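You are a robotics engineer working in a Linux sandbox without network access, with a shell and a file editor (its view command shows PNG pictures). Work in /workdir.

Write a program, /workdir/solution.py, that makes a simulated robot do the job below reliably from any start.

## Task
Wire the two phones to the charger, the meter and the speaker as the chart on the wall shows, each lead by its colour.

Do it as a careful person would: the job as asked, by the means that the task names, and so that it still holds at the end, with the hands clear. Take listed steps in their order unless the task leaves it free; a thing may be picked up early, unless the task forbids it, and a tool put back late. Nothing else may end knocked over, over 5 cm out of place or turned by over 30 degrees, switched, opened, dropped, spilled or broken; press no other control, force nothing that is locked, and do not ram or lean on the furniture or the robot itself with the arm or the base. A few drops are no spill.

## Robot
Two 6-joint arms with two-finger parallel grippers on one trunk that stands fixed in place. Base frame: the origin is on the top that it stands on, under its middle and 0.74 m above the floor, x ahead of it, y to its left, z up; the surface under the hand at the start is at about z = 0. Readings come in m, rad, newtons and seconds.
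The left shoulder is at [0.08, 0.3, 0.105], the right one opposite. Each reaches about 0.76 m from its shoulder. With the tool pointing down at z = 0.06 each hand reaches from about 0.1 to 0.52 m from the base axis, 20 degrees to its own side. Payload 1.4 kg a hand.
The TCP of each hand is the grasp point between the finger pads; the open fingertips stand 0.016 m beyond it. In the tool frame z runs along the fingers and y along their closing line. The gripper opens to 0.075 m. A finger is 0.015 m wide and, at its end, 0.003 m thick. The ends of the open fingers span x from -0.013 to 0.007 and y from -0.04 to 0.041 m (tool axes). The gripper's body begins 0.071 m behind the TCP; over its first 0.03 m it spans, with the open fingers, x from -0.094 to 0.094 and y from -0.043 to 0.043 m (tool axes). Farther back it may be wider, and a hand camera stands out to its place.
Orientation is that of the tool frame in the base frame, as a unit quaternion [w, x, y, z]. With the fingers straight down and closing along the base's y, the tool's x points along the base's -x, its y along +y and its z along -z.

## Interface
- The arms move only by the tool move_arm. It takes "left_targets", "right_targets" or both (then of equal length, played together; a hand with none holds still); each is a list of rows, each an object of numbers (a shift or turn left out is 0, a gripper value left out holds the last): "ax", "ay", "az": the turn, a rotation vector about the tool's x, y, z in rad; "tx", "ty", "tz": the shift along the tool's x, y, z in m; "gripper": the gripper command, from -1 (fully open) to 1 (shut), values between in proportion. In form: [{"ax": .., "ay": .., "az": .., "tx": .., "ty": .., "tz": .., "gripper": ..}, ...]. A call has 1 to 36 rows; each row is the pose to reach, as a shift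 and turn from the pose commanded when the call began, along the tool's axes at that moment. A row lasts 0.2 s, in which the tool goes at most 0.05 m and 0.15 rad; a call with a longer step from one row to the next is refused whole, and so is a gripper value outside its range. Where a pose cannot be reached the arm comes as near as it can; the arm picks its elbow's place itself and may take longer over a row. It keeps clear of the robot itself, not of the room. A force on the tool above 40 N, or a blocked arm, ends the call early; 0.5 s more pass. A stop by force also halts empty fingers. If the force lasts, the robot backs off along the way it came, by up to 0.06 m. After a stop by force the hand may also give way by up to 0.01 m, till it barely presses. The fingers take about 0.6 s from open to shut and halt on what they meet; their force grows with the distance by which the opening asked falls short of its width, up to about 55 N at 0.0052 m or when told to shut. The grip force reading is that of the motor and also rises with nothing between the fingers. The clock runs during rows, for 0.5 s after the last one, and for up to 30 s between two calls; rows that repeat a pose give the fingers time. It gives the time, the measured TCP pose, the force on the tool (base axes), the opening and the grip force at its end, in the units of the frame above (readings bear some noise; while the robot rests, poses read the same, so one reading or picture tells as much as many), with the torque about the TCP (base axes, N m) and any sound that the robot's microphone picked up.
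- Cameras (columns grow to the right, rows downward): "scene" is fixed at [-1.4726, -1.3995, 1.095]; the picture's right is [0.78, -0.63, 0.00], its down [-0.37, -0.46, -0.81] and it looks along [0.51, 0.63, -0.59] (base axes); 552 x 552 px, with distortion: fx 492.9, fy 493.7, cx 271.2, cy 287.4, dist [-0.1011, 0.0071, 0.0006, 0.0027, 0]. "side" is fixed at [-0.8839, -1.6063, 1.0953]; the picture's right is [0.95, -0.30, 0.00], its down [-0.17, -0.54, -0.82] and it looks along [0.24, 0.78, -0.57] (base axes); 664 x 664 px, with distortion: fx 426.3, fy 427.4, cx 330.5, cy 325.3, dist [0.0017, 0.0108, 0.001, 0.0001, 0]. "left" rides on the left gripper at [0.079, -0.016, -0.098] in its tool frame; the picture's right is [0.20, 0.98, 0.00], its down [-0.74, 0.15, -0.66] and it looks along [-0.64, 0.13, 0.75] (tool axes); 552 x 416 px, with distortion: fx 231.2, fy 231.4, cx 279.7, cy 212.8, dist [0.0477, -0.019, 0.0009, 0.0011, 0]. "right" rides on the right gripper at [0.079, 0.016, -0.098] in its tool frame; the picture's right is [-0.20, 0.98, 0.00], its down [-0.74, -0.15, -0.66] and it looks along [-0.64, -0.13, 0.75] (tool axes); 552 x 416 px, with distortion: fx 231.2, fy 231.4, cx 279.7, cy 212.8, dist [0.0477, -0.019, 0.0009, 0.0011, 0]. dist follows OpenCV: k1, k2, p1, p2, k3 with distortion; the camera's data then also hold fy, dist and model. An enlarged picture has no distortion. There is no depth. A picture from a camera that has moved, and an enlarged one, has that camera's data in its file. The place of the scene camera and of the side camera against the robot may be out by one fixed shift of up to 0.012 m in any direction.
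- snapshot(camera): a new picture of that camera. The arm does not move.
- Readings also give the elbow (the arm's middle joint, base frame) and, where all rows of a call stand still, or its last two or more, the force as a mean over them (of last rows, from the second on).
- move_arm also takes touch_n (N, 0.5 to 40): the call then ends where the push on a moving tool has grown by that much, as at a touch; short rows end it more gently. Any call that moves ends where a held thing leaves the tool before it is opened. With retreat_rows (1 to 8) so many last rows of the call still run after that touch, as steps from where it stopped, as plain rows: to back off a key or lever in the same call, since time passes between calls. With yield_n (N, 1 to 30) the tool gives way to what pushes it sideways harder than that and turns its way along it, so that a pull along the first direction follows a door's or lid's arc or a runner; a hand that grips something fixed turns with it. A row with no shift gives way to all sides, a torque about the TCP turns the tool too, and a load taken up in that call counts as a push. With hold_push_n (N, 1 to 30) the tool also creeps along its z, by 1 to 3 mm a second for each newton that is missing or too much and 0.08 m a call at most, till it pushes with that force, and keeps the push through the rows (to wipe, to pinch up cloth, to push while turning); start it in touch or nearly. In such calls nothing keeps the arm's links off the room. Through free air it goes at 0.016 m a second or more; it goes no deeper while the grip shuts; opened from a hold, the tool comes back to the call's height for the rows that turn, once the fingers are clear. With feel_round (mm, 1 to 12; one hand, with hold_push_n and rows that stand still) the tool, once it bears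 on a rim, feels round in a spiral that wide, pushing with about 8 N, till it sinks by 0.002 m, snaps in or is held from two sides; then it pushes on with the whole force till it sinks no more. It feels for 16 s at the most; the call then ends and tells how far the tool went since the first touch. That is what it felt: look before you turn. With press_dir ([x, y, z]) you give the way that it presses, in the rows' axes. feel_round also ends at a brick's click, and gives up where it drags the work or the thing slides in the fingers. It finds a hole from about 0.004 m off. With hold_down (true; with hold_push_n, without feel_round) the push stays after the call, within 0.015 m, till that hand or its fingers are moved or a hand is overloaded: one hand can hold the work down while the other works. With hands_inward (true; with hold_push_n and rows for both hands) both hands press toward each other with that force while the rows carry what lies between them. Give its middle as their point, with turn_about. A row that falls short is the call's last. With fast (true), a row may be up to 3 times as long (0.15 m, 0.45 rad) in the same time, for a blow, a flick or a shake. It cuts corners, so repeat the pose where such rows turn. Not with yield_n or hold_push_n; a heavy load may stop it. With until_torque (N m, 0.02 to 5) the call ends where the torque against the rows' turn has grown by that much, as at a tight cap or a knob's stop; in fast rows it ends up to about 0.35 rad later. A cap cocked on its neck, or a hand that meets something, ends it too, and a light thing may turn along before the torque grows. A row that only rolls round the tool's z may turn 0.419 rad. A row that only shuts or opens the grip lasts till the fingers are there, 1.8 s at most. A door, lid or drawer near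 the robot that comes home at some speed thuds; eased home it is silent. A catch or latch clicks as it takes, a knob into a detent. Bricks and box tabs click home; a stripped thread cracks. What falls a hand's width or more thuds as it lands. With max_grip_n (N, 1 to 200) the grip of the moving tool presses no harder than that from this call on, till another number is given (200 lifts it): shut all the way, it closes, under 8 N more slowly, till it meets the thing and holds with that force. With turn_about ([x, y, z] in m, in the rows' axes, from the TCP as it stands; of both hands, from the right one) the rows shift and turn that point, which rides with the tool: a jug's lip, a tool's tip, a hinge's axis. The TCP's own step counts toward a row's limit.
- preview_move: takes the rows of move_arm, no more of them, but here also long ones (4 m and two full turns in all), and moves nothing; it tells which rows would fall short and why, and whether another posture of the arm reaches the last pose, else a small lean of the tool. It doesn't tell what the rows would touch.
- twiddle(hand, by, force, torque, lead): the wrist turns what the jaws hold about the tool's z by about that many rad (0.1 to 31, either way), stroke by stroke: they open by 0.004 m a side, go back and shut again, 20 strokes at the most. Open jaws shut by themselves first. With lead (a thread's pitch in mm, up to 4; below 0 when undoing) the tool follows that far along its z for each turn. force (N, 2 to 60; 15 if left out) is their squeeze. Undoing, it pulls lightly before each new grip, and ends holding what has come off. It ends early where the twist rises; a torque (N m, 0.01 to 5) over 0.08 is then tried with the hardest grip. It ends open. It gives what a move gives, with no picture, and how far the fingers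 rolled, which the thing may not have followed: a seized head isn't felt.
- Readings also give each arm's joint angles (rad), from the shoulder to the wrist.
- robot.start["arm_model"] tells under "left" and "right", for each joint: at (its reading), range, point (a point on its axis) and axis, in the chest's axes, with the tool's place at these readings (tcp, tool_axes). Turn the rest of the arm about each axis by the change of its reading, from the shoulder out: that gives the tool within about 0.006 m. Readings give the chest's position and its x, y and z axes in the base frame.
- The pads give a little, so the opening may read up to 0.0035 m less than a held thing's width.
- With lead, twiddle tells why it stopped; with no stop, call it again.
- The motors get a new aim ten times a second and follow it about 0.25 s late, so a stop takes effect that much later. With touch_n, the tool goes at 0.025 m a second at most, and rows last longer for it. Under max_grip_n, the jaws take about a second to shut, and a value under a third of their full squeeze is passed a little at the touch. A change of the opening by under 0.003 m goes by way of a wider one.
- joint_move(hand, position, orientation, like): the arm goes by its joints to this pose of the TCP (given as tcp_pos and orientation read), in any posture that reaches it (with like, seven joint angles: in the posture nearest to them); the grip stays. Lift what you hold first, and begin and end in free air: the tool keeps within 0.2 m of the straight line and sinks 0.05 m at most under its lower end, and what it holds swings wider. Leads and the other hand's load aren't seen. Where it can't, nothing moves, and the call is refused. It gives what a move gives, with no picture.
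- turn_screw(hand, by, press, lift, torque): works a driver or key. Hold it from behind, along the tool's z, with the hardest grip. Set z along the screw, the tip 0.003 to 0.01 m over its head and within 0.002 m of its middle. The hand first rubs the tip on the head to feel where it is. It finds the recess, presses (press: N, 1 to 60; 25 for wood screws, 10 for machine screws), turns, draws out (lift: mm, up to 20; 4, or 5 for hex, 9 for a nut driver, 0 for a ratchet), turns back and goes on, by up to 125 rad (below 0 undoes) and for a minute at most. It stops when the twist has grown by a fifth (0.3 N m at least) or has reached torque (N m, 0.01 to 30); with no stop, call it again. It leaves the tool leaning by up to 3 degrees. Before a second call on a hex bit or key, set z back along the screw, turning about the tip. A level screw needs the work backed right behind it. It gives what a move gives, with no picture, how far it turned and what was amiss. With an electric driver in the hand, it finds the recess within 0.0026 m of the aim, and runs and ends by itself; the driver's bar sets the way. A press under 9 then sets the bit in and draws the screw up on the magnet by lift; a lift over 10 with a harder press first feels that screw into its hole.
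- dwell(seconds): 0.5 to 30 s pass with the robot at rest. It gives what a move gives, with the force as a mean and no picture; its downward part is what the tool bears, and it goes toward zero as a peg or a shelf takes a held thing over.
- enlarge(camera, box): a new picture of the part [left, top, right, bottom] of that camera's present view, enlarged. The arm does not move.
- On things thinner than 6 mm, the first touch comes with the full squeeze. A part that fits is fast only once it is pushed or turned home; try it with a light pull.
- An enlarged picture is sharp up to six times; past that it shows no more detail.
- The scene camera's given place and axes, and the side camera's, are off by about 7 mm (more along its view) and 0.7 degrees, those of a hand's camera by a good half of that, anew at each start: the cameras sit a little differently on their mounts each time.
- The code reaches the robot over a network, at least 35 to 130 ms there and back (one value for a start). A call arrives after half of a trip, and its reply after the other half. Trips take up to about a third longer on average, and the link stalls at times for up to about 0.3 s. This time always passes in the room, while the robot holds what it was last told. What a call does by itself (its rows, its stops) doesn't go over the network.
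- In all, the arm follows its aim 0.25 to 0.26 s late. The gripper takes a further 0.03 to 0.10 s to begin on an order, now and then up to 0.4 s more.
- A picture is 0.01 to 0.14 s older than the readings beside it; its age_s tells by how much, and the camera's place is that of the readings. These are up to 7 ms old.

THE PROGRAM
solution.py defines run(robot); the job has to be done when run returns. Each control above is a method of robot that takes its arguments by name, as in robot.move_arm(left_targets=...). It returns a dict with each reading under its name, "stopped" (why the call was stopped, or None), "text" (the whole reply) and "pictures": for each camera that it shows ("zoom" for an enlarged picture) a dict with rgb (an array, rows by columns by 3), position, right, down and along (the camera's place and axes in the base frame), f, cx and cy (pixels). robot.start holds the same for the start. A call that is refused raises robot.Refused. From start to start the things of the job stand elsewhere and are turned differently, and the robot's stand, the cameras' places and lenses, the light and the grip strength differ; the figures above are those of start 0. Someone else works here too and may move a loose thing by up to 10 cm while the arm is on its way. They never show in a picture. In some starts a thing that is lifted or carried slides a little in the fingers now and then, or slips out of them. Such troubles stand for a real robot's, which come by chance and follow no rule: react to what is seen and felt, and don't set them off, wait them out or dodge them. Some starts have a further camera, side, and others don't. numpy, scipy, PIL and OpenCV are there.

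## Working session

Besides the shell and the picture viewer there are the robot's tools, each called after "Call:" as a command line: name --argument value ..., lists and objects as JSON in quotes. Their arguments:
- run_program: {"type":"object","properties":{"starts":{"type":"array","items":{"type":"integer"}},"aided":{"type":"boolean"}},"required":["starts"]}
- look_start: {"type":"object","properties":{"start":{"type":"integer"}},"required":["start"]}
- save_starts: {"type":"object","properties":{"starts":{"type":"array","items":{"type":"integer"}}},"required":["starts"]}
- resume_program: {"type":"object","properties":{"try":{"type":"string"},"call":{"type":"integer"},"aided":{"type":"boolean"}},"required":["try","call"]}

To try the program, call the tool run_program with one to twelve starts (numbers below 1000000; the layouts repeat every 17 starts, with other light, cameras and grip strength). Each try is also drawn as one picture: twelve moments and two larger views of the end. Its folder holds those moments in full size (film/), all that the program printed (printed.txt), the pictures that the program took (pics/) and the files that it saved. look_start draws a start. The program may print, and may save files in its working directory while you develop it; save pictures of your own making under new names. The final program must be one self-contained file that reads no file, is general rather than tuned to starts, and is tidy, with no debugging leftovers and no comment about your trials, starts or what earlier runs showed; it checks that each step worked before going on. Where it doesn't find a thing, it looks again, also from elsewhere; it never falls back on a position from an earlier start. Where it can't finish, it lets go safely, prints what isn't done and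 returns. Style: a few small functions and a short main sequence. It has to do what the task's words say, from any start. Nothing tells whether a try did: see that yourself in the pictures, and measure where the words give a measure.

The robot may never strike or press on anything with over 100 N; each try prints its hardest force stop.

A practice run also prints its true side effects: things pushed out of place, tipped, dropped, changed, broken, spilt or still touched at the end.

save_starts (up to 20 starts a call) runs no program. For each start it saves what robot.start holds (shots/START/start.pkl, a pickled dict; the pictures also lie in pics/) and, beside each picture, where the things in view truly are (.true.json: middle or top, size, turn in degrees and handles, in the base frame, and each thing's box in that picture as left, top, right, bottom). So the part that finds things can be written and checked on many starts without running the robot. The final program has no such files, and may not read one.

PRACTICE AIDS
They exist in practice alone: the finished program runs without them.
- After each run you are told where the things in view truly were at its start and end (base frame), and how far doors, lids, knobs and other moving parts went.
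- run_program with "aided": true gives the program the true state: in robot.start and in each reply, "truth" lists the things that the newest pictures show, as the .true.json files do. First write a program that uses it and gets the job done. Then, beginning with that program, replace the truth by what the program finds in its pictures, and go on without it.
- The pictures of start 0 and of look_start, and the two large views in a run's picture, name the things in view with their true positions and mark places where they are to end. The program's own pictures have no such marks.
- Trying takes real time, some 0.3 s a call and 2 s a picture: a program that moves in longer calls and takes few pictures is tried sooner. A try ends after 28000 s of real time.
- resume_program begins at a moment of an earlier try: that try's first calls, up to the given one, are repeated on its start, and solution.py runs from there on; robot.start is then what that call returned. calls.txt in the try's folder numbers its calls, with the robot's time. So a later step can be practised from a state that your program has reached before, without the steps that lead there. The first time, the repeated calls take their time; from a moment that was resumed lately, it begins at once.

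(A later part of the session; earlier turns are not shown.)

```bash
cd /workdir && cat dev/g_job.py dev/f_handle.py
```

```text
# ---------------------------------------------------------------- the leads

LOOP_DEPTH, LOOP_MARGIN = -.2, .015  # how far a connected lead's loop reaches, behind and beside its sockets
SPAN = .22  # plugs of one lead that are farther apart drag each other
SIDING = np.array([-.1, .35, 0])  # beside the shelf, where a lead can wait out of the way
MOST_MOVES, ROUNDS = 7, 2
Move = namedtuple('Move', 'cost plug grasp socket direct landing')


class Lead:
    """A lead with its two sockets, left one first."""

    def __init__(self, colour, sockets):
        self.colour, self.sockets = colour, sockets
        self.ys = [socket_pose(name)[1, 3] for name in sockets]
        self.place = np.array([-.12, np.mean(self.ys), 0])  # where its loose plugs were last
        self.moves_aside = 0

    def loose(self, bench):
        return [name for name in self.sockets if name not in bench.seated]

    def other(self, socket):
        return self.sockets[socket == self.sockets[0]]

    def side(self, socket):
        """1 for the left end and -1 for the right one."""
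        return 1 if socket == self.sockets[0] else -1

    def covers(self, place):
        """Whether its loop will lie over a place."""
        return place[0] > LOOP_DEPTH and min(self.ys) - LOOP_MARGIN < place[1] < max(self.ys) + LOOP_MARGIN

    def costs(self, bench, socket, anchor):
        """For each spot on the table, how badly it suits the plug of a socket when the other end is at anchor."""
        others = bench.clutter(set(LEAD_COLOURS) - {self.colour})
        risk = cv2.GaussianBlur(cv2.dilate(others, np.ones((27, 35))), (0, 0), 13)[::10, ::10].ravel()
        x, y, beside = SPOTS[:, 0], SPOTS[:, 1], (SPOTS[:, 1] - anchor[1]) * self.side(socket)
        awkward = (beside < .05) | (norm(SPOTS - anchor, axis=1) > SPAN) | (x + bench.hand.errors[18] < .27)
        return np.hypot(x + .12, beside - .08) + .35 * risk + .4 * awkward + ((x > -.08) | (y < -.32) | (y > .42))


def read_chart(bench):
    """The leads that the chart on the wall shows."""
    for x, y in ((-.12, -.03), (-.06, -.03), (-.12, .04)):
        bench.hand.travel(tool((x, y, .23), 0, 80 * DEG))
        picture = bench.hand.look(np.array([.2, -.035, .2]), .52)
        show('chart', picture)  #D
        colours = chart_colours(picture)
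        if colours:
            return [Lead(colour, [name for name, line in zip(SOCKETS, colours) if line == colour])
                    for colour in LEAD_COLOURS]
    raise Trouble('the chart cannot be read')


def choose_lead(bench, leads):
    """The lead whose loop will lie over the fewest of the others, and the leftmost of those, or None."""
    views = [view for y in (.2, -.02, -.24)[::bench.hand.outward] if (view := bench.look_over([-.13, y]))]
    seen = {lead: [middle(pose) for view in views for pose in spot_plugs(view, lead.colour, .77)] for lead in leads}
    for lead in filter(seen.get, leads):
        lead.place = np.median(seen[lead], 0)
        say('survey', lead.colour, np.round(np.array(seen[lead])[:, :2] * 1000).astype(int).tolist())  #D
    buried = {lead: [other for other in leads if other is not lead and any(map(lead.covers, seen[other]))]
              for lead in leads}
    lead = min(leads, key=lambda lead: (len(buried[lead]), -max([other.place[1] for other in buried[lead]] or [0])))
    say('ORDER', lead.colour, {lead.colour: [other.colour for other in buried[lead]] for lead in leads})  #D
    return lead, max(buried[lead], key=lambda other: other.place[1], default=None)


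def snag(bench, leads, plug):
    """How badly other leads, above all connected ones, cross a plug's cable close behind it."""
    behind = np.arange(.03, .13, MM)
    pixels = TopView.pixels(carry(plug.pose, grid(-behind, np.arange(-6, 7, 3) * MM, [0]))).reshape(len(behind), -1, 2)
    return max((.5 if lead.loose(bench) else 3) * (peek(bench.maps[lead.colour], pixels).mean(1) * (.13 - behind)).max()
               for lead in leads if lead.colour != plug.colour) / .1


def possible_moves(bench, leads, lead, plug, aside):
    """The ways to take a plug straight into a socket, or else to a better spot or aside, with their costs."""
    loose, grip = lead.loose(bench), grasp_pose(plug.size)
    for grasp, socket in product(possible_grasps(bench, plug), loose):
        if plug.kind not in (SOCKETS[socket][1], 'cable'):
            continue
        hand, seat, landing = grasp.hand, socket_pose(socket), None
        goal = SIDING + [0, .04 * lead.side(socket), 0] if aside else seat[:3, 3]
        leeway = hand.leeway(upright(plug.pose) @ grip, seat @ grip, shift(0, 0, .06) @ seat @ grip)
        direct = not aside and plug.kind != 'cable' and grasp[1:] == (TILT, 0) and leeway > .08
        if direct:
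            cost = .5 * max(.25 - leeway, 0) + .03 * (plug.kind != 'A')
        else:
            cost = 1 + (plug.kind == 'cable') + .2 * grasp.turn + abs(grasp.tilt - 22 * DEG)
            cost -= .3 * hand.outward * (goal[1] + hand.errors[19])
        if len(loose) == 2:
            outward = hand.outward * (np.r_[goal[1], SPOTS[:, 1]] + hand.errors[19])
            goal = goal + [0, hand.outward * max(-.1 - outward[0], 0), 0]
            costs = lead.costs(bench, lead.other(socket), goal) + (outward[1:] < -.16)
            cost, landing = cost + costs.min() + snag(bench, leads, plug), SPOTS[costs.argmin()]
        yield Move(cost + 2.5 * bench.tries(plug) - MM * (hand is bench.hand), plug, grasp, socket, direct, landing)


def make_move(bench, lead, move):
    """Pick up a plug, free the lead if both ends are loose, and plug in or, failing that, lay the plug down."""
    hand, anchor = move.grasp.hand, socket_pose(lead.other(move.socket))[:3, 3]
    say('MOVE', lead.colour, move.socket, move.plug.size, fmt(move.plug.pose), move.direct, hand.side, round(move.grasp.tilt / DEG), round(move.grasp.turn), 'cost %.2f' % move.cost, move.landing if move.landing is None else move.landing[:2] * 1000, hand.reply['clock'])  #D
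    lead.place = middle(move.plug.pose @ move.plug.ahead)
    pick(bench, move.plug, move.grasp, move.direct)
    try:
        if move.landing is not None:
            lift_and_lay(hand, move.plug, move.landing, lead.side(move.socket))
            lead.place = anchor = move.landing
        if move.direct:
            return plug_in(bench, move.plug, move.socket)
    except bench.mishaps as mishap:
        if not hand.holds():
            raise
        print(f'Laying a plug down again: {mishap}')
    spot = put_down(bench, move.plug, move.grasp, lead.costs(bench, move.socket, anchor), anchor)
    lead.place = spot if move.landing is None else (spot + anchor) / 2


def handle(bench, leads, lead, aside):
    """Make the cheapest move with a lead, again and again, till it has been laid aside or both ends are in."""
    for _ in range(MOST_MOVES):
        try:
            plugs = find_plugs(bench, lead.colour, [SOCKETS[name][1] for name in lead.loose(bench)], lead.place)
            moves = [move for plug in plugs for move in possible_moves(bench, leads, lead, plug, aside)]
            if not moves:
                raise Trouble(f'the {lead.colour} lead is out of reach')
            make_move(bench, lead, min(moves, key=lambda move: move.cost))
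        except bench.mishaps as mishap:
            print(f'Trying again: {mishap}')
            with suppress(*bench.mishaps):
                let_go(bench.hand)
            continue
        if aside or not lead.loose(bench):
            return


def connect(bench, leads):
    """Plug in the loose leads. One that would end up under another's loop is first laid aside."""
    waiting = [lead for lead in leads if lead.loose(bench)]
    while waiting:
        lead, in_the_way = choose_lead(bench, waiting)
        if in_the_way and in_the_way.moves_aside < 2 == len(in_the_way.loose(bench)):
            in_the_way.moves_aside += 1
            handle(bench, leads, in_the_way, aside=True)
        else:
            waiting.remove(lead)
            handle(bench, leads, lead, aside=False)


def inspect(bench, leads):
    """Look whether each plug is still in its socket."""
    colours = {name: lead.colour for lead in leads for name in lead.sockets}
    for y in (.135, -.04, -.205)[::bench.hand.outward]:
        view = bench.look_over([-.06, y])
        for name in [name for name in bench.seated if view and abs(socket_pose(name)[1, 3] - y) < .07]:
            seat, shape = socket_pose(name), plug_shape(PLUGS[SOCKETS[name][1]][:2], colours[name])
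            picture = bench.hand.look(middle(seat), .08)
            picture.pose = view.pose
            pose, _, share = fit(shape, [picture], seat, spread((3, 1, 1), (1, 1, 1)), (4, 2, 1))
            say('inspect', name, fmt(gap(seat, pose)), round(share, 2), len(shape.outline(picture, pose)[0])); show('inspect', picture, (shape, pose))  #D
            if share < .35 and len(shape.outline(picture, seat)[0]) > 40:
                bench.seated.remove(name)


def run(robot):
    bench = Bench(robot)
    try:
        for hand in bench.hands:
            calibrate(bench, hand)
        leads = read_chart(bench)
        for _ in range(ROUNDS):
            if len(bench.seated) < len(SOCKETS):
                connect(bench, leads)
                inspect(bench, leads)
        bench.hand.park()
    except bench.mishaps as mishap:
        print(f'Giving up: {mishap}')
    empty = [name for name in SOCKETS if name not in bench.seated]
    print(f'Not plugged in: {", ".join(empty)}' if empty else 'All five leads are plugged in.')
    print('\n' * 3 + ' ' * 3000 + '.')  #D


# ---------------------------------------------------------------- the bench

SEARCH_PLACES = grid((-.11, -.24), np.linspace(-.33, .42, 7), [0])


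class Bench:
    """Both hands, of which one works while the other is parked, and what is known of the table."""

    def __init__(self, robot):
        self.hands = [Hand(robot, 'right'), Hand(robot, 'left')]
        self.hand = None
        self.mishaps = (Trouble, robot.Refused)
        self.seated = set()  # the sockets that have their plug
        self.tried = []  # the places where a grip is not to be counted on again
        self.maps = {colour: np.zeros(TABLE.shape[:2], np.float32) for colour in LEAD_COLOURS}

    def use(self, hand):
        if self.hand not in (None, hand):
            self.hand.park()
        self.hand = hand
        return hand

    def seated_boxes(self):
        return [carry(socket_pose(name), plug_box(PLUGS[SOCKETS[name][1]])) for name in self.seated]

    def clutter(self, colours):
        """A map of where leads of these colours were last seen."""
        return np.max([self.maps[colour] * (colour in colours) for colour in self.maps], 0)

    def tries(self, plug):
        return sum(norm(place - middle(plug.pose)) < 10 * MM for place in self.tried)

    def locate(self, point=None, size=None, tip=None):
        """A picture whose pose is put right by the shelf in it, and whether that worked."""
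        picture = self.hand.look(point, size)
        for box in self.seated_boxes():
            picture.cover(grid(*box.T), 2 * MM)
        if tip is not None:
            picture.cover(carry(self.hand.pose() @ tip, grid((-.05, 0), (-.008, .008), (-.006, .006))), MM)
        return picture, see_shelf(self.hand, picture)

    def look_over(self, place):
        """A top view of the table round a place, or None if no hand can take it. It updates the leads' maps."""
        hands = sorted(self.hands, key=lambda hand: hand is not self.hand)
        for yaw, hand, tilt in product((0, 35, -35, 70, -70), hands, (12, 22, 0, -10)):
            pose = tool((0, 0, 0), yaw * DEG, tilt * DEG)
            sight = carry(pose, [-.36, 0, 1])
            pose = frame([*place[:2], 0] + .23 * sight / sight[2]) @ pose @ frame(-hand.eye[:3, 3])
            if hand.leeway(pose) > .08:
                self.use(hand).travel(pose)
                picture = self.locate()[0]
                show('over', picture)  #D
                view = TopView(picture)
                sharp = (view.free > 0) & (norm(TABLE[..., :2] - place[:2], axis=2) < .22)
                for colour, shown in self.maps.items():
                    shown[sharp] = view.shows(colour)[sharp]
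                return view
        return None


def calibrate(bench, hand):
    """Learn where the hand's camera, the arm and the shelf truly are."""
    if bench.hand:
        hand.errors[18:], hand.doubt[18:, 18:] = bench.hand.errors[18:], np.eye(3) * .012 ** 2
    side, here = bench.use(hand).outward, hand.pose()[:3, 3]
    hand.go(tool(here + [-.04, -.03 * side, .1], 0, 40 * DEG), tool(here + [-.04, -.08 * side, .2], 0, 80 * DEG))
    hand.calibrate_eye()
    hand.go(tool(here + [-.08, -.2 * side, .06], 0, 35 * DEG))
    seen = bench.locate()[1]
    for x, y, z, yaw, tilt in ((-.1, .03, .12, 0, 30), (-.06, .15, .08, 15, 40), (-.13, .07, .08, -25, 45),
                               (-.15, .09, .14, 20, 20), (-.06, .03, .075, 0, 35)):
        hand.go(tool((x, side * y - hand.errors[19], z if seen else z + .06), side * yaw * DEG, tilt * DEG))
        seen += bench.locate()[1]
    say(hand.side, 'eye', hand.eye[:3, 3] * 1000, 'shelf', hand.errors[18:] * 1000, seen)  #D
    if seen < 2:
        raise Trouble('the shelf is not to be seen')


def find_plugs(bench, colour, kinds, start):
    """Search the table, from start outward, for a lead's loose plugs and for free cable behind them."""
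    sizes, plugs, cables = {PLUGS[kind][:2][::way]: kind for kind in kinds for way in (1, -1)}, [], []
    for looks, place in enumerate([start, *sorted(SEARCH_PLACES, key=lambda place: norm(place - start))]):
        view = bench.look_over(place)
        for rank, guess in enumerate(spot_plugs(view, colour, .55) if view else ()):
            if len(plugs) < len(kinds) and all(norm(middle(guess) - middle(plug.pose)) > 12 * MM for plug in plugs):
                close = bench.hand.look(middle(guess), .1)
                close.pose = view.pose
                plug = examine(close, colour, sizes, middle(guess))
                plugs += [plug] if plug else []
                if plug or rank < len(spot_plugs(view, colour, .75)):
                    cables += spot_cable(view, colour, guess @ shift(-.08), guess)
        if len(plugs) == len(kinds) or plugs and looks >= 1 or cables and looks >= 3:
            return plugs + cables
    raise Trouble(f'no loose {colour} plug is to be seen')


# ---------------------------------------------------------------- gripping a plug

TILT = 40 * DEG  # at this tilt the fingers' far edges stay clear of a device's face
GRIP_ROOM = 10 * MM
SPOTS = TABLE[::10, ::10].reshape(-1, 3)
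Grasp = namedtuple('Grasp', 'hand tilt turn')


def grasp_pose(size, tilt=TILT, turn=0.):
    """The tool's pose in the frame of a level plug, with its fingertips just above the plug's underside."""
    return level(MIDDLE, turn) @ tool([-5.5 * MM, 0, (.7 - size[1] / 2) * MM], 0, tilt) @ frame(-FINGERTIP * [1, 0, 1])


def upright(pose, pitch=0.):
    return level(middle(pose), heading(pose)) @ frame(axes=rot([0, pitch, 0])) @ frame(-MIDDLE)


def on_edge(plug):
    return plug.size[0] < plug.size[1]


def clearance(bench, pose, width):
    """How far the gripper stays from the shelf, the devices, the seated plugs and the things beside the shelf."""
    finger = np.vstack([np.linspace(a, b, 6).reshape(-1, 3) for a, b in zip(FINGER, FINGER[1:])]) + [0, width / 2, 0]
    body = grid(np.linspace(-94, 94, 9), (-45, 0, 45), (-71, -100)) * MM
    points = carry(pose, np.vstack([finger, finger * [1, -1, 1], body]))[:, None]
    boxes = np.array([*SHELF.solids, *bench.seated_boxes(), [[-.3, -1, -1], [1, SHELF_ENDS[0] * MM - .065, .025]]])
    return np.maximum(boxes[:, 0] - points, points - boxes[:, 1]).max(2).min()


def possible_grasps(bench, plug):
    """The ways to grip a plug that are within reach and clear, or else the least cramped one."""
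    room = {}
    for turn, tilt, hand in product((0, np.pi), (TILT, 22 * DEG, 5 * DEG)[on_edge(plug):], bench.hands):
        pose = upright(plug.pose) @ grasp_pose(plug.size, tilt, turn)
        if hand.leeway(pose, aloft(pose)) > .05:
            room[Grasp(hand, tilt, turn)] = clearance(bench, pose, plug.size[0] * MM + GRIP_ROOM)
    return [grasp for grasp in room if room[grasp] >= min(3 * MM, max(room.values()))]


def look_close(bench, plug):
    """The pose to grip a plug in, as seen from just above it; a little low, as the arm stops short."""
    picture = bench.hand.look(middle(plug.pose), .09)
    if plug.kind == 'cable':
        parts = spot_cable(TopView(picture), plug.colour, plug.pose, plug.pose @ plug.ahead)
        say(' cable', [fmt(gap(plug.pose, part.pose)) for part in parts]); show('cable', picture, *[(plug_shape(plug.size, plug.colour), part.pose) for part in parts[:1]])  #D
        if not parts:
            raise Trouble(f'the {plug.colour} cable does not lie free')
        return shift(z=-3 * MM) @ parts[0].pose
    seen = examine(picture, plug.colour, {plug.size: plug.kind}, middle(plug.pose))
    if not seen:
        raise Trouble(f'a {plug.colour} plug is no longer where it was')
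    if crowded(picture, seen) and bench.tries(plug) < 2:
        raise Trouble(f'something lies against a {plug.colour} plug')
    return shift(z=-1.2 * MM) @ upright(seen.pose, np.clip(-seen.pose[2, 0], -2 * DEG, 20 * DEG))


def pick(bench, plug, grasp, exact):
    """Grip a plug firmly, or a cable lightly. An exact grip must be on the plug's two sides and nothing else."""
    hand = bench.use(grasp.hand)
    above = [shift(z=.06) @ upright(plug.pose) @ grasp_pose(plug.size, min(tilt * DEG, grasp.tilt), grasp.turn)
             for tilt in (15, 25, 40)]
    bench.tried.append(middle(plug.pose))
    hand.travel(max(above, key=lambda pose: hand.leeway(pose) > .05), grip=max(plug.size) * MM + GRIP_ROOM)
    grip = look_close(bench, plug) @ grasp_pose(plug.size, grasp.tilt, grasp.turn)
    hand.go(shift(z=.02) @ grip)
    hand.go(grip, stride=7 * MM)
    say(' miss', fmt(gap(hand.pose(), grip)))  #D
    if plug.kind == 'cable':
        hand.open(2 * MM)
        say(' width', hand.read('width') * 1000, plug.size, hand.read('gripper_force')); show('shut', hand.look(middle(plug.pose), .07))  #D
        return
    hand.close(10)
    say(' width', hand.read('width') * 1000, plug.size, hand.read('gripper_force')); show('shut', hand.look(middle(plug.pose), .07))  #D
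    if not plug.size[0] - 2.5 < hand.read('width') / MM < max(plug.size) + (1 if exact else 2.5):
        raise Trouble(f'the fingers do not close on a {plug.colour} plug alone')
    hand.close(200)
    bench.tried.pop()


def let_go(hand):
    hand.open(min(hand.read('width') + 9 * MM, FULL_WIDTH))
    hand.go(shift(z=.05) @ hand.pose() @ shift(z=-.015))


def high_pose(hand, place):
    """A pose at a place in the air, with the held plug pointing away from the shoulder and up no more than it must."""
    away = place + hand.errors[18:] - hand.points[0]
    for aside, tilt in product((0, 25, -25), (*range(40, 125, 5), 30, 20)):
        pose = tool(place, np.arctan2(away[1], away[0]) + aside * DEG, tilt * DEG)
        if hand.leeway(pose) > .1:
            return pose
    return None


def lift_and_lay(hand, plug, landing, side):
    """Lift a lead till it hangs clear of the others, then lay its lower plug on a spot and draw away to one side.

    The plug first goes forward, so that cables that cross its own slide off behind it.
    """
    def way(*places):
        return [pose for place in places if (pose := high_pose(hand, np.array(place))) is not None]

    short = norm(plug.ahead[:3, 3])
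    x, y = landing[:2] + .04 * unit(landing[:2] + hand.errors[18:20] - hand.points[0, :2])
    ahead = np.clip(carry(plug.pose, [0 if short else .1, 0, 0])[:2], [-.16, -.31], [-.03, .42])
    rise, top = way((*ahead, .15), (*ahead, .25), (*ahead, .35), (-.11, ahead[1], .46)), way((x, y, .46))
    if not rise or not top:
        raise Trouble('a place is out of reach')
    hand.go(shift(z=.035) @ hand.pose(), *rise, stride=25 * MM)
    hand.go(*top, stride=20 * MM)
    hand.robot.dwell(seconds=1)
    hand.go(*way((x, y, .38 - short), (x - .04, y + side * .1, .27 - short), (x - .08, y + side * .13, .15)),
            stride=15 * MM)


def put_down(bench, plug, grasp, costs, anchor):
    """Lay the held plug on the cheapest spot within reach; gives that spot. One on its edge is tipped over.

    A held cable gets no farther from the lead's other end, at anchor, and is hardly turned.
    """
    hand, tip_over = grasp.hand, on_edge(plug) * RNG.choice((-1, 1)) * 40 * DEG
    grip = frame(-MIDDLE, rot([tip_over, 0, 0])) @ inv(plug.ahead) @ grasp_pose(plug.size, grasp.tilt, grasp.turn)
    yaws, best_yaw, tether = np.arange(-3, 4) * 40 * DEG, 0, 1
    if plug.kind == 'cable':
        best_yaw, tether = np.clip(heading(plug.pose @ plug.ahead), -.7, .7), norm(hand.pose()[:3, 3] - anchor) + .01
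    for choice in np.argsort(costs[:, None] + .15 * np.abs(yaws - best_yaw), None)[:1500]:
        spot, yaw = SPOTS[choice // len(yaws)], yaws[choice % len(yaws)]
        pose = level([*spot[:2], (plug.size[1] / 2 + 1.5) * MM], yaw) @ grip
        if norm(pose[:3, 3] - anchor) < tether and hand.leeway(pose, aloft(pose)) > .08:
            say('PUT', spot * 1000, round(yaw / DEG), round(float(costs[choice // len(yaws)]), 3))  #D
            hand.travel(shift(z=.02) @ pose, stride=25 * MM)
            hand.go(pose, stride=8 * MM)
            let_go(hand)
            return spot
    raise Trouble(f'there is no room for a {plug.colour} plug')


# ---------------------------------------------------------------- plugging in

STIFFNESS = np.array([80, 80, 80, 10, 10, 10])  # of the joints, in N m per radian
STAND_OFF, AIM_HIGH = 3 * MM, .6 * MM


def see_held(hand, plug):
    """Measure the plug's pose in the fingers."""
    prior, shape = hand.pose() @ inv(grasp_pose(plug.size)), plug_shape(plug.size, plug.colour)
    picture = hand.look(middle(prior), .045)
    if plug.colour != 'black':
        hand.hide_fingers(picture, [-hand.outward])
    pose, _, share = fit(shape, [picture], prior, spread((3.5, 1.2, 2), (1, 3, .7), MIDDLE), (5, 3, 2, 1, 1))
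    x, _, z, _, pitch, _ = gap(prior @ frame(MIDDLE), pose @ frame(MIDDLE))
    say(' held', fmt(gap(prior, pose)), round(share, 2)); show('held', picture, (shape, pose))  #D
    if share < .55 or abs(x) > 6 * MM or z < -4 * MM or abs(pitch) > 6 * DEG:
        raise Trouble(f'a {plug.colour} plug has shifted in the fingers')
    return inv(hand.pose()) @ pose


def see_tip(bench, tip, seat):
    """The pose of the held plug's tip in the frame of its socket."""
    picture, seen = bench.locate(seat[:3, 3], .22, tip)
    if not seen:
        raise Trouble('a socket is not to be seen')
    return inv(seat) @ picture.pose @ inv(bench.hand.eye) @ tip


def aim(bench, tip, seat, goal):
    """Bring the tip to a pose in front of its socket; gives the pose that it came to."""
    pose = see_tip(bench, tip, seat)
    for allowed in np.array([.6, .7, .8, .9, 1.1]) * MM:
        bench.hand.glide(gap(pose @ inv(tip), goal @ inv(tip)), np.array([.02, 0, 0]))
        pose = see_tip(bench, tip, seat)
        say(' aim', fmt(gap(goal, pose)))  #D
        if np.abs(gap(goal, pose)[1:3]).max() < allowed:
            break
    return pose


def push(bench, tip, seat, pose):
    """Push the plug with growing force till it snaps home; if it does not, draw it back. Tells if it is home.

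    The joints are soft, so each is turned on by as much as the force will bend it back.
    """
    hand = bench.hand
    start, sent, hand.heard = shift(-pose[0, 3]) @ hand.pose(), hand.joints(), ''

    def press(depth, force):
        nonlocal sent
        before, joints = sent, hand.reach(shift(depth) @ start, sent)
        tcp, rates = hand.forward(joints)
        sent = joints + rates.T @ np.r_[force, 0, 0, np.cross(tcp[:3, :3] @ tip[:3, 3], [force, 0, 0])] / STIFFNESS
        hand.play(np.linspace(before, sent, 5)[[0, 1, 2, 3, 4, 4]])

    def tip_now():
        place = (inv(seat) @ bench.locate(seat[:3, 3], .22, tip)[0].pose @ inv(hand.eye) @ tip)[:3, 3]
        say('  push', force, fmt(shift(*place)), hand.read('ft_force'), hand.heard)  #D
        return place

    depth = 0
    for force in (0, 2, 4.5, 7, 10, 13, 16, 20):
        press(np.clip(depth, 0, .014) + 2 * MM, force)
        depth, *aside = tip_now() - [0, 0, AIM_HIGH]
        if 'snap' in hand.heard:
            press(depth, 0)
            return True
        if force > 4 and depth < 2 * MM and (np.abs(aside).max() > 2.2 * MM or force > 12):
            break
    for force in (0, -4, -8, -12):
        press(-10 * MM, force)
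        if tip_now()[0] < -4 * MM:
            break
    press(-20 * MM, 0)
    return False


def plug_in(bench, plug, socket):
    """Measure the held plug against the plain front of the shelf, aim it and push it home."""
    hand, seat, to_tip = bench.hand, socket_pose(socket), shift(PLUGS[plug.kind][2] * MM)
    showing = shift(-.05, seat[1, 3], .022) @ grasp_pose(plug.size)
    hand.travel(showing, stride=25 * MM)
    for lift in (0, .6 * MM, 0):
        tip = see_held(hand, plug) @ to_tip
        hand.go(seat @ shift(-.022) @ inv(tip), stride=15 * MM)
        if push(bench, tip, seat, aim(bench, tip, seat, shift(-STAND_OFF, 0, AIM_HIGH + lift))):
            bench.seated.add(socket)
            say('SEATED', socket)  #D
            return let_go(hand)
        hand.go(showing, stride=15 * MM)
    raise Trouble(f'a {plug.colour} plug does not go into {socket}')
```

```bash
cd /workdir && cat dev/a_geom.py dev/d_hand.py dev/e_find.py dev/hook.py dev/mk.sh
```

```text
"""Wire two phones, a charger, a meter and a speaker with five coloured leads, as the wall chart shows.

Poses are 4 x 4 matrices in metres. The world frame is the shelf's: x points into the devices, whose
faces lie at x = 0, and z = 0 is the table. A plug's frame sits in the middle of the front of its
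body, with x along its metal tip, so that it equals the socket's frame once the plug is home.
"""
from collections import Counter, namedtuple
from contextlib import suppress
from itertools import product

import cv2
import numpy as np
from numpy.linalg import inv, norm
from scipy.spatial.transform import Rotation

MM = 0.001
DEG = np.pi / 180
RNG = np.random.default_rng(0)


class Trouble(Exception):
    """A step did not work."""


# ---------------------------------------------------------------- geometry

def rot(vector):
    return cv2.Rodrigues(np.array(vector, float))[0]


def frame(place=(0, 0, 0), axes=np.eye(3)):
    pose = np.eye(4)
    pose[:3, :3], pose[:3, 3] = axes, place
    return pose


def shift(x=0., y=0., z=0.):
    return frame((x, y, z))


def nudge(step):
    """The pose for a shift and a rotation vector."""
    return frame(step[:3], rot(step[3:]))


def gap(a, b):
    """The shift and rotation vector from pose a to pose b, in a's axes."""
    step = inv(a) @ b
    return np.r_[step[:3, 3], Rotation.from_matrix(step[:3, :3]).as_rotvec()]


def level(place, yaw=0.):
    return frame(place, rot([0, 0, yaw]))


def tool(place, yaw=0., tilt=0.):
    """A tool pose whose fingers point down, and forward by tilt."""
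    return level(place, yaw) @ frame(axes=rot([0, np.pi - tilt, 0]))


def heading(pose):
    """The yaw of a plug or a tool, taken from its y axis."""
    return np.arctan2(-pose[0, 1], pose[1, 1])


def carry(pose, points):
    return np.asarray(points) @ np.swapaxes(pose[..., :3, :3], -1, -2) + (
        pose[:3, 3] if pose.ndim == 2 else pose[:, None, :3, 3])


def unit(v):
    return v / (norm(v, axis=-1, keepdims=True) + 1e-12)


def dot(a, b):
    return (a * b).sum(-1)


def grid(*axes):
    return np.stack(np.meshgrid(*axes, indexing='ij'), -1).reshape(-1, len(axes))


# ---------------------------------------------------------------- a hand and its camera

FULL_WIDTH = 75 * MM
FINGERTIP = np.array([7, 1.1, 16]) * MM  # the corner nearest the camera, from the finger's inner face
# cuts through a finger: z, least and most x, least and most y from its inner face
FINGER = [grid((xa, xb), (ya, yb), [z]) * MM for z, xa, xb, ya, yb in (
    (16, -6, 7, 0, 2.3), (-11.5, -31, 7.6, .5, 7), (-38, -52, 8, 2, 17.5), (-70, -60, 10, 3, 32))]
PALM = grid((-20, 30), (-45, 45), (-66, -90)) * MM
JOINT_SLACK = .025  # a turn that takes up a joint's friction and play
ELBOW_STRAIGHT = .3  # an arm is hard to steer near this angle
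WHOLE_VIEW = [20, 30, 540, 416]
TRAVEL_HEIGHT = .095
ROW_KEYS, LONGEST_ROW = ('tx', 'ty', 'tz', 'ax', 'ay', 'az'), (.046, .138, .16)


def camera_pose(shot):
    return frame(shot['position'], Rotation.from_matrix(np.c_[shot['right'], shot['down'], shot['along']]).as_matrix())


def aloft(pose):
    return shift(z=max(TRAVEL_HEIGHT - pose[2, 3], 0)) @ pose


class Hand:
    """One arm. Its readings are off, so a Kalman filter learns their errors from pictures of the shelf.

    The errors are six joint offsets, six joint sags, the tool's mounting and the shelf's place.
    """

    def __init__(self, robot, side):
        self.robot, self.side, self.reply = robot, side, robot.start
        self.outward = 1 if side == 'left' else -1
        model, joints = robot.start['arm_model'][side], [0, 1, 3, 4, 5, 6]
        chest = np.array(robot.start['chest position'])
        self.zero, self.limits = np.array(model['at'])[joints], np.array(model['range'])[joints]
        self.limits[2, 0] = ELBOW_STRAIGHT + .2
        self.points, self.axes = np.array(model['point'])[joints] + chest, unit(np.array(model['axis'])[joints])
        self.tip = frame(model['tcp'] + chest, Rotation.from_matrix(np.transpose(model['tool_axes'])).as_matrix())
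        self.lens = robot.start['pictures'][side]
        self.eye = inv(self.reading()) @ camera_pose(self.lens)
        self.gains = balance(self.lens['rgb'], None)
        self.errors = np.r_[np.zeros(18), .44, .1, 0]
        self.doubt = np.diag(np.r_[.05, [.03] * 5, [.1] * 6, [.004] * 3, [.01] * 3, .04, .09, .002] ** 2)
        self.learnt_at, self.shut, self.heard = np.eye(4), False, ''

    def read(self, name):
        return np.array(self.reply[f'{self.side}_{name}'])

    def reading(self):
        return frame(self.read('tcp_pos'), Rotation.from_quat(np.roll(self.read('orientation'), -1)).as_matrix())

    def forward(self, joints):
        """The tool's pose at these joint angles, and its Jacobian."""
        pose, axes, points = np.eye(4), [], []
        for axis, point, angle in zip(self.axes, self.points, joints - self.zero):
            axes.append(pose[:3, :3] @ axis)
            points.append(carry(pose, point))
            turn = rot(axis * angle)
            pose = pose @ frame(point - turn @ point, turn)
        pose = pose @ self.tip
        return pose, np.hstack([np.cross(axes, pose[:3, 3] - points), axes]).T

    def true_pose(self, joints, errors=None):
        errors = self.errors if errors is None else errors
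        pose, rates = self.forward(joints)
        load = rates[2] + np.cross(rates[3:].T, -.1 * pose[:3, 2])[:, 2]
        return frame(-errors[18:]) @ self.forward(joints + errors[:6] + errors[6:12] * load)[0] @ nudge(errors[12:18])

    def solve(self, target, model, joints):
        """The joint angles at which the model gives the target pose, or None."""
        for _ in range(40):
            pose = model(joints)
            miss = (gap(pose, target).reshape(2, 3) @ pose[:3, :3].T).ravel()
            if norm(miss) < 5e-5:
                return joints
            rates = self.forward(joints)[1]
            step = np.linalg.solve(rates.T @ rates + 1e-5 * np.eye(6), rates.T @ miss)
            joints = joints + step * min(1, .4 / np.abs(step).max())
            joints[2] = max(joints[2], ELBOW_STRAIGHT)
        return None

    def reach(self, target, joints):
        """The joint angles near these that truly bring the tool to the target."""
        joints = self.solve(target, self.true_pose, joints)
        if joints is None:
            raise Trouble('a place is out of reach')
        return joints

    def joints(self):
        rough = self.read('joint angles')[[0, 1, 3, 4, 5, 6]]
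        exact = self.solve(self.reading(), lambda joints: self.forward(joints)[0], rough)
        return rough if exact is None else exact

    def pose(self):
        return self.true_pose(self.joints())

    def leeway(self, *targets):
        """How far the joints stay from their limits at these poses, in radians.

        Negative if a pose is out of reach, or brings the gripper close to the shoulder or the trunk.
        """
        least = 1.
        for target in targets:
            gripper = carry(target, [[0, 0, 0], [0, 0, -.13], self.eye[:3, 3]]) + self.errors[18:]
            shoulder = np.clip(gripper, [*self.points[0, :2], 0], [*self.points[0, :2], .18])
            cramped = gripper[0, 0] < .17 or norm(gripper[:, :2], axis=1).min() < .095
            cramped |= norm(gripper - shoulder, axis=1).min() < .13
            joints = None if cramped else self.solve(target, self.true_pose, self.zero)
            if joints is None:
                return -1.
            least = min(least, *(joints - self.limits[:, 0]), *(self.limits[:, 1] - joints))
        return least

    def unsureness(self):
        """The pose's rates of change with the errors, and its covariance, in the tool's axes."""
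        joints = self.joints()
        pose = self.true_pose(joints)
        rates = np.transpose([gap(pose, self.true_pose(joints, self.errors + step)) / MM for step in np.eye(21) * MM])
        return rates, rates @ self.doubt @ rates.T + spread(1.2, .25)

    def learn(self, measured, covariance):
        """Update the errors from a measured pose of the tool, unless it is much like the last one."""
        if norm(gap(self.learnt_at, measured) * [1, 1, 1, .1, .1, .1]) < 15 * MM:
            return
        before = self.errors
        for _ in range(2):
            rates, expected = self.unsureness()
            gain = self.doubt @ rates.T @ inv(expected + 4 * covariance)
            self.errors = before + gain @ (gap(self.pose(), measured) + rates @ (self.errors - before))
        self.doubt, self.learnt_at = self.doubt - gain @ rates @ self.doubt, measured

    def play(self, path, grip=None, **options):
        """Move as the joints do along a path that begins where they are, while the fingers go to an opening."""
        poses = [self.forward(path[0])[0]]
        for a, b in zip(path, path[1:]):
            way = norm(gap(poses[-1], self.forward(b)[0]).reshape(2, 3), axis=1)
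            count = 1 + int(max(np.r_[way, np.abs(b - a).max()] / LONGEST_ROW))
            poses += [self.forward(joints)[0] for joints in np.linspace(a, b, count + 1)[1:]]
        for i in range(0, len(poses) - 1, 36):
            rows = [dict(zip(ROW_KEYS, gap(poses[i], pose).tolist())) for pose in poses[i + 1:i + 37]]
            if grip is not None:
                rows[0]['gripper'], self.shut = float(1 - 2 * grip / FULL_WIDTH), not grip
            self.reply = self.robot.move_arm(**{f'{self.side}_targets': rows}, **options)
            self.heard += self.reply.get('heard') or ''
            if self.reply['stopped']:
                raise Trouble(self.reply['stopped'])

    def open(self, width):
        self.play([self.joints()] * 3, grip=width)

    def close(self, force):
        self.play([self.joints()] * 3, grip=0, max_grip_n=force)

    def holds(self):
        return self.shut and self.read('width') > 4 * MM

    def go(self, *targets, stride=35 * MM, grip=None):
        """Move through these poses on straight lines, turning about the vertical the way that the wrist can."""
        path, here = [self.joints()], self.pose()
        for target in targets:
            yaws = np.array([heading(here), heading(target)])
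            a, b = (level((0, 0, 0), -yaw) @ frame(axes=pose[:3, :3]) for yaw, pose in zip(yaws, (here, target)))
            way, lean = target[:3, 3] - here[:3, 3], gap(a, b)
            count = int(max(norm(way) / stride, (norm(lean) + np.ptp(yaws)) / (3.7 * stride))) + 1
            for t in np.arange(1, count + 1) / count:
                waypoint = level(here[:3, 3] + t * way, yaws @ [1 - t, t]) @ a @ nudge(t * lean)
                joints = self.solve(waypoint, self.true_pose, path[-1])
                path += [] if joints is None else [joints]
            here = target
        path.append(self.reach(here, path[-1]))
        self.play([path[0], *np.clip(path[1:], *(self.limits + [.02, -.02]).T)], grip)

    def travel(self, *targets, **options):
        """Go up, over to the first pose, down to it and on through the others."""
        high = [aloft(pose) for pose in (self.pose(), targets[0]) if pose[2, 3] < TRAVEL_HEIGHT - .01]
        self.go(*high, *targets, **options)

    def park(self):
        self.travel(tool(np.array([.27, .42 * self.outward, .17]) - self.errors[18:], 0, 25 * DEG))

    def glide(self, step, run_up):
        """Move by a small step, but arrive along run_up, so that every joint's friction acts as last time."""
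        joints, pose = self.joints(), self.pose() @ nudge(step)
        end, start = self.reach(pose, joints), self.reach(frame(-run_up) @ pose, joints)
        way = np.copysign(np.maximum(np.abs(end - start), JOINT_SLACK), end - start)
        self.play([joints, *(end - t * way for t in (1, 1, .7, .45, .25, .1, 0, 0))])

    def look(self, point=None, size=None):
        """A picture of the whole view, or one enlarged to show so many metres round a point."""
        pose, box = self.pose(), WHOLE_VIEW
        if point is not None:
            x, y, z = carry(inv(pose @ self.eye), point)
            half = np.clip(self.lens['f'] * size / z / 2, 46, 260) * np.array([1, .755])
            centre = np.array([self.lens['cx'], self.lens['cy']]) + self.lens['f'] * np.array([x, y]) / z
            centre = np.clip(centre, half, [552, 416] - half)
            box = np.rint(np.r_[centre - half, centre + half]).astype(int).tolist()
        reply = self.robot.enlarge(camera=self.side, box=box)
        shot = reply['pictures']['zoom']
        self.heard += reply.get('heard') or ''
        self.gains = balance(shot['rgb'], self.gains)
        return self.hide_fingers(Picture(shot, pose @ self.eye, self.gains))

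    def hide_fingers(self, picture, sides=(-1, 1)):
        pose = picture.pose @ inv(self.eye)
        picture.free[:] = 1
        picture.cover(carry(pose, PALM), MM)
        for side in sides:
            for cuts in zip(FINGER, FINGER[1:]):
                picture.cover(carry(pose, (np.vstack(cuts) + [0, self.read('width') / 2, 0]) * [1, side, 1]), .7 * MM)
        return picture

    def calibrate_eye(self):
        """Place the camera by where it sees the open fingertips, dark against the wall."""
        picture = self.look(carry(self.pose(), FINGERTIP * [1, 0, 1]), .12)
        bright, view, lhs, rhs = picture.hsv[..., 2], inv(self.eye), [], []
        dark = (bright < (np.percentile(bright, 3) + np.median(bright)) / 2).astype(np.uint8)
        for side in (-1, 1):
            point = carry(view, (FINGERTIP + [0, self.read('width') / 2, 0]) * [1, side, 1])
            (x, y), r = picture.project(point).astype(int), int(16 * MM * picture.f / point[2])
            left, top = max(x - r, 0), max(y - r, 0)
            labels = cv2.connectedComponents(dark[top:y + 2 * r, left:x + r])[1]
            if not labels[-1].any():
                raise Trouble('a fingertip is not to be seen')
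            rows, columns = np.nonzero(labels == np.bincount(labels[-1][labels[-1] > 0]).argmax())
            end = rows <= rows.min() + .6 * MM * picture.f / point[2]
            seen = np.array([columns[end].mean() + left, rows.min() + top - .5])
            across = np.c_[np.eye(2), (picture.centre - seen) / picture.f]
            lhs.append(across @ view[:3, :3])
            rhs.append(across @ point)
        correction = frame(np.linalg.lstsq(np.vstack(lhs), np.concatenate(rhs), rcond=None)[0])
        if norm(correction[:3, 3]) > 20 * MM:
            raise Trouble('the fingertips are not where they should be')
        self.eye = correction @ self.eye


# ---------------------------------------------------------------- finding things

LEAD_COLOURS = ('black', 'blue', 'orange', 'purple', 'red')
# maps with a point for each millimetre
TABLE = np.dstack(np.broadcast_arrays(np.c_[-450:-5], np.r_[-420:520], 4)) * MM
WALL = np.dstack(np.broadcast_arrays(200, np.r_[300:-350:-1], np.c_[80:350])) * MM
# size is the body's width and height as it lies; a stretch of cable counts as a thin plug with the real one ahead
Plug = namedtuple('Plug', 'colour kind size pose ahead', defaults=[np.eye(4)])


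class TopView(Picture):
    """A picture redrawn as a map of the table, as if under even light."""

    def __init__(self, picture):
        pixels, self.pose = picture.pixels(TABLE), picture.pose
        self.free = np.float32(peek(picture.free, pixels) > .99)
        rgb = np.where(self.free[..., None], peek(picture.rgb, pixels), TABLE_COLOUR)
        self.hsv = cv2.cvtColor(rgb, cv2.COLOR_RGB2HSV)
        light = cv2.medianBlur(np.uint8(np.clip(self.hsv[..., 2] * 255, 1, 255)), 31)
        self.hsv[..., 2] *= TABLE_COLOUR[1] * 255 / light

    @staticmethod
    def pixels(points):
        return (points - TABLE[0, 0])[..., 1::-1] / MM

    def shows(self, tint):
        return likeness(self.hsv, TINT[tint]) * self.free

    def search(self, marks, seeds, least):
        """The level poses at these seeds where the marks match best, each well away from the better ones."""
        turns = np.array([level((0, 0, 0), yaw) for yaw in np.arange(-180, 180, 10) * DEG])
        poses, found = np.tile(turns, (len(seeds), 1, 1)), []
        poses[:, :3, 3] = np.repeat(seeds, len(turns), 0)
        scores = self.match(marks, poses, .5) if len(seeds) else np.zeros(1)
        while scores.max() > least and len(found) < 4:
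            best = poses[scores.argmax()]
            found.append(best @ frame(-MIDDLE))
            near = np.abs(carry(inv(best), poses[:, :3, 3]))
            scores[(near[:, 0] < 24 * MM) & (near[:, 1] < 10 * MM)] = 0
        return found


def in_axes(covariance, pose):
    """A covariance given in a pose's axes, in those of its parent frame."""
    turn = np.kron(np.eye(2), pose[:3, :3])
    turn[:3, 3:] = np.cross(np.eye(3), pose[:3, 3]) @ pose[:3, :3]
    return turn @ covariance @ turn.T


def guess_shelf(picture, covariance):
    """The shelf's rough pose, by its colours."""
    mean, wide, marks = np.zeros(6), covariance, shelf_spots()
    for blur, count in zip(np.geomspace(6, 1, 10), [6000] + [800] * 9):
        steps = RNG.multivariate_normal(mean, wide, count)
        poses = np.array([nudge(step) for step in steps])
        score = 150 * picture.match(marks, poses, blur * picture.f / 250) - .3 * dot(steps @ inv(covariance), steps)
        best = steps[np.argsort(-score)[:60]]
        wide = .75 * (best - mean).T @ (best - mean) / len(best) + .15 * wide
        mean = best.mean(0)
    return nudge(mean)


def see_shelf(hand, picture):
    """Fit the shelf, learn the arm's errors from it and correct the picture's pose; tells if it worked."""
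    pose = hand.pose()
    covariance = in_axes(hand.unsureness()[1], pose)
    lost, fits = np.trace(hand.doubt[18:, 18:]) > 9e-3, []
    for attempt in range(3):
        start = guess_shelf(picture, covariance) if attempt or lost else None
        fits.append(fit(SHELF, [picture], np.eye(4), 4 * covariance, (8, 5, 3, 2, 1), start))
        shelf, unsure, share = max(fits, key=lambda found: found[2])
        say('  shelf', attempt, round(share, 2), len(SHELF.outline(picture, shelf)[0]), fmt(gap(pose, inv(shelf) @ pose)))  #D
        if share > (.55 if attempt < 2 or lost else .42) and len(SHELF.outline(picture, shelf)[0]) > 40:
            picture.pose = inv(shelf) @ picture.pose
            hand.learn(inv(shelf) @ pose, in_axes(unsure, inv(pose) @ shelf))
            return True
    show('noshelf', picture, (SHELF, np.eye(4)))  #D
    return False


def chart_colours(picture):
    """The colours of the chart's lines from left to right, where all ten run side by side; or None."""
    rgb = peek(picture.rgb * picture.free[..., None], picture.pixels(WALL))
    hsv = cv2.cvtColor(rgb, cv2.COLOR_RGB2HSV)
    paper = cv2.morphologyEx(rgb.min(2), cv2.MORPH_CLOSE, np.ones((1, 17)))
    ink = (rgb.min(2) > 0) & (rgb.min(2) < .6 * paper)
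    like = np.dstack([ink * .1] + [likeness(hsv * [1, 1, 0], TINT[colour]) for colour in LEAD_COLOURS[1:]])
    votes = Counter()
    for marks, row in zip(ink, like):
        runs = np.split(row, np.flatnonzero(np.diff(marks, prepend=False)))[1::2]
        lines = tuple(LEAD_COLOURS[run.mean(0).argmax()] for run in runs if 1 < len(run) < 15)
        votes[lines] += sorted(lines) == sorted(2 * LEAD_COLOURS)
    lines, count = votes.most_common(1)[0]
    say('chart', lines, count)  #D
    return lines if count > 5 else None


def spot_plugs(view, colour, least):
    """The poses of what looks like a plug of this colour lying on the table, best first."""
    like = view.shows(colour)
    thick = (cv2.blur(like, (7, 7)) * (cv2.blur(like, (35, 35)) < .6))[::2, ::2]
    return view.search(plug_spots(colour), TABLE[::2, ::2][thick > max(.6, np.sort(thick, None)[-600])], least)


def spot_cable(view, colour, near, plug_pose):
    """Stretches of a plug's cable that lie near a pose and have bare table on both sides, nearest first."""
    along = np.linspace(-12, 12, 7)
    marks = np.vstack([spots(colour, 2, along, [0], [0]), spots('green', 1, along, (-10, -6.5, 6.5, 10), [0])])
    seeds = TABLE[(view.shows(colour) > .5) & (norm(TABLE - middle(near), axis=2) < 35 * MM)]
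    parts = [part if part[:3, 0] @ near[:3, 0] > 0 else part @ level(2 * MIDDLE, np.pi)
             for part in view.search(marks * [MM, MM, MM, 1, 1], seeds, .7)]
    parts.sort(key=lambda part: norm(middle(part) - middle(near)))
    return [Plug(colour, 'cable', (4, 4), shift(z=-2 * MM) @ part, inv(part) @ plug_pose) for part in parts]


def examine(picture, colour, sizes, near):
    """The plug that lies near a point, with whichever of these sizes (and their kinds) fits best; or None."""
    guesses = [pose for pose in spot_plugs(TopView(picture), colour, .4) if norm(middle(pose) - near) < 25 * MM]
    best, least = None, .65
    for guess, size in product(guesses[:1], sizes):
        prior = level([*guess[:2, 3], size[1] / 2 * MM], heading(guess))
        pose, _, share = fit(plug_shape(size, colour), [picture], prior, spread((4, 4, 2), (6, 6, 10), MIDDLE),
                             (5, 3, 2, 1))
        say('  examine', colour, size, fmt(pose), round(share, 2))  #D
        if share > least:
            best, least = Plug(colour, sizes[size], size, pose), share
    show('examine', picture, *([(plug_shape(best.size, colour), best.pose)] if best else []))  #D
    return best


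def crowded(picture, plug):
    """Whether anything lies beside the plug, where the fingers would catch it."""
    half = plug.size[0] / 2
    picture.cover(carry(plug.pose, grid(*plug_box(plug.size).T)), 0)
    beside = grid(np.arange(-27, -5, .5), np.r_[-half - 7:-half - 1:.5, half + 1.5:half + 7.5:.5], [0]) * MM
    pixels = picture.pixels(carry(plug.pose, beside) * [1, 1, 0] + [0, 0, 2 * MM]).reshape(44, -1, 2)
    other = (1 - likeness(peek(picture.hsv, pixels), TINT['green'])) * peek(picture.free, pixels)
    say('  crowded', round(float(cv2.blur(other, (4, 6)).max()), 2))  #D
    return cv2.blur(other, (4, 6)).max() > .7

# ---- development hook
import pickle, time, os, traceback
np.set_printoptions(suppress=True, precision=2, linewidth=200)
class Rec:
    def __init__(s, robot, replay=None, upto=0):
        s.robot = robot; s.log = []; s.replay = []; s.Refused = getattr(robot, 'Refused', Exception)
        if replay:
            s.start, log = load_log(replay); s.replay = log[:upto]
        else: s.start = robot.start
    def __getattr__(s, name):
        def call(**k):
            if s.replay:
                n, k0, r = s.replay.pop(0); assert n == name, (n, name, len(s.log))
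            else:
                if s.robot is None: raise SystemExit('log over')
                r = getattr(s.robot, name)(**k)
            s.log.append((name, k, r))
            for l in r['text'].split('\n'):
                if name != 'enlarge' and not l.startswith(('stops so far', 'left_', 'right_', 'chest', 'clock', 'left joints', 'right joints')): print('  ![%d]' % len(s.log), l[:300])
            return r
        return call
    def dump(s):
        log = []
        for n, k, r in s.log:
            r = dict(r); r.pop('text', None) if False else None
            if r.get('pictures'): r['pictures'] = {c: dict(p, rgb=cv2.imencode('.png', p['rgb'])[1]) for c, p in r['pictures'].items()}
            log.append((n, k, r))
        pickle.dump((s.start, log), open('log.pkl', 'wb'))
def load_log(path):
    start, log = pickle.load(open(path + '/log.pkl', 'rb'))
    for n, k, r in log:
        for p in (r.get('pictures') or {}).values(): p['rgb'] = cv2.imdecode(p['rgb'], 1)
    return start, log
def draw(picture, items, s=1.5):
    im = cv2.resize((np.clip(picture.rgb,0,1) ** .8 * 255 * (.7 + .3 * picture.free[..., None])).astype(np.uint8)[:, :, ::-1], None, fx=s, fy=s, interpolation=cv2.INTER_CUBIC)
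    for shape, pose in items:
        for u in picture.project(shape.outline(picture, pose)[1]):
            cv2.circle(im, tuple(int(v) for v in np.clip((u + .5) * s * 16 - 8, -1e6, 1e6)), 16, (255, 255, 0), -1, cv2.LINE_AA, 4)
    return np.ascontiguousarray(np.rot90(im, 2))
def show(name, picture, *items):
    cv2.imwrite('d%03d_%s.jpg' % (len(REC.log), name), draw(picture, items))
def fmt(pose_or_step):
    v = gap(np.eye(4), pose_or_step) if np.ndim(pose_or_step) == 2 else pose_or_step
    return '[%.1f %.1f %.1f | %.1f %.1f %.1f]' % (*(v[:3] / MM), *(v[3:] / DEG))
def say(*a): print('[%d]' % len(REC.log), *a)
_main = run
def run(robot):
    global REC
    REC = Rec(robot, *REPLAY)
    try: _main(REC)
    except Exception: traceback.print_exc(file=__import__('sys').stdout)
    finally:
        if robot is not None: REC.dump()
#!/bin/sh
# usage: mk.sh [extra.py ...]   builds the development solution.py (with hook)
cd /workdir; (cat dev/a_geom.py dev/b_vision.py dev/c_things.py dev/d_hand.py dev/e_find.py dev/f_handle.py dev/g_job.py; echo "REPLAY=()"; cat /dev/null "$@" dev/hook.py) > solution.py; python3 -c "import solution"
```

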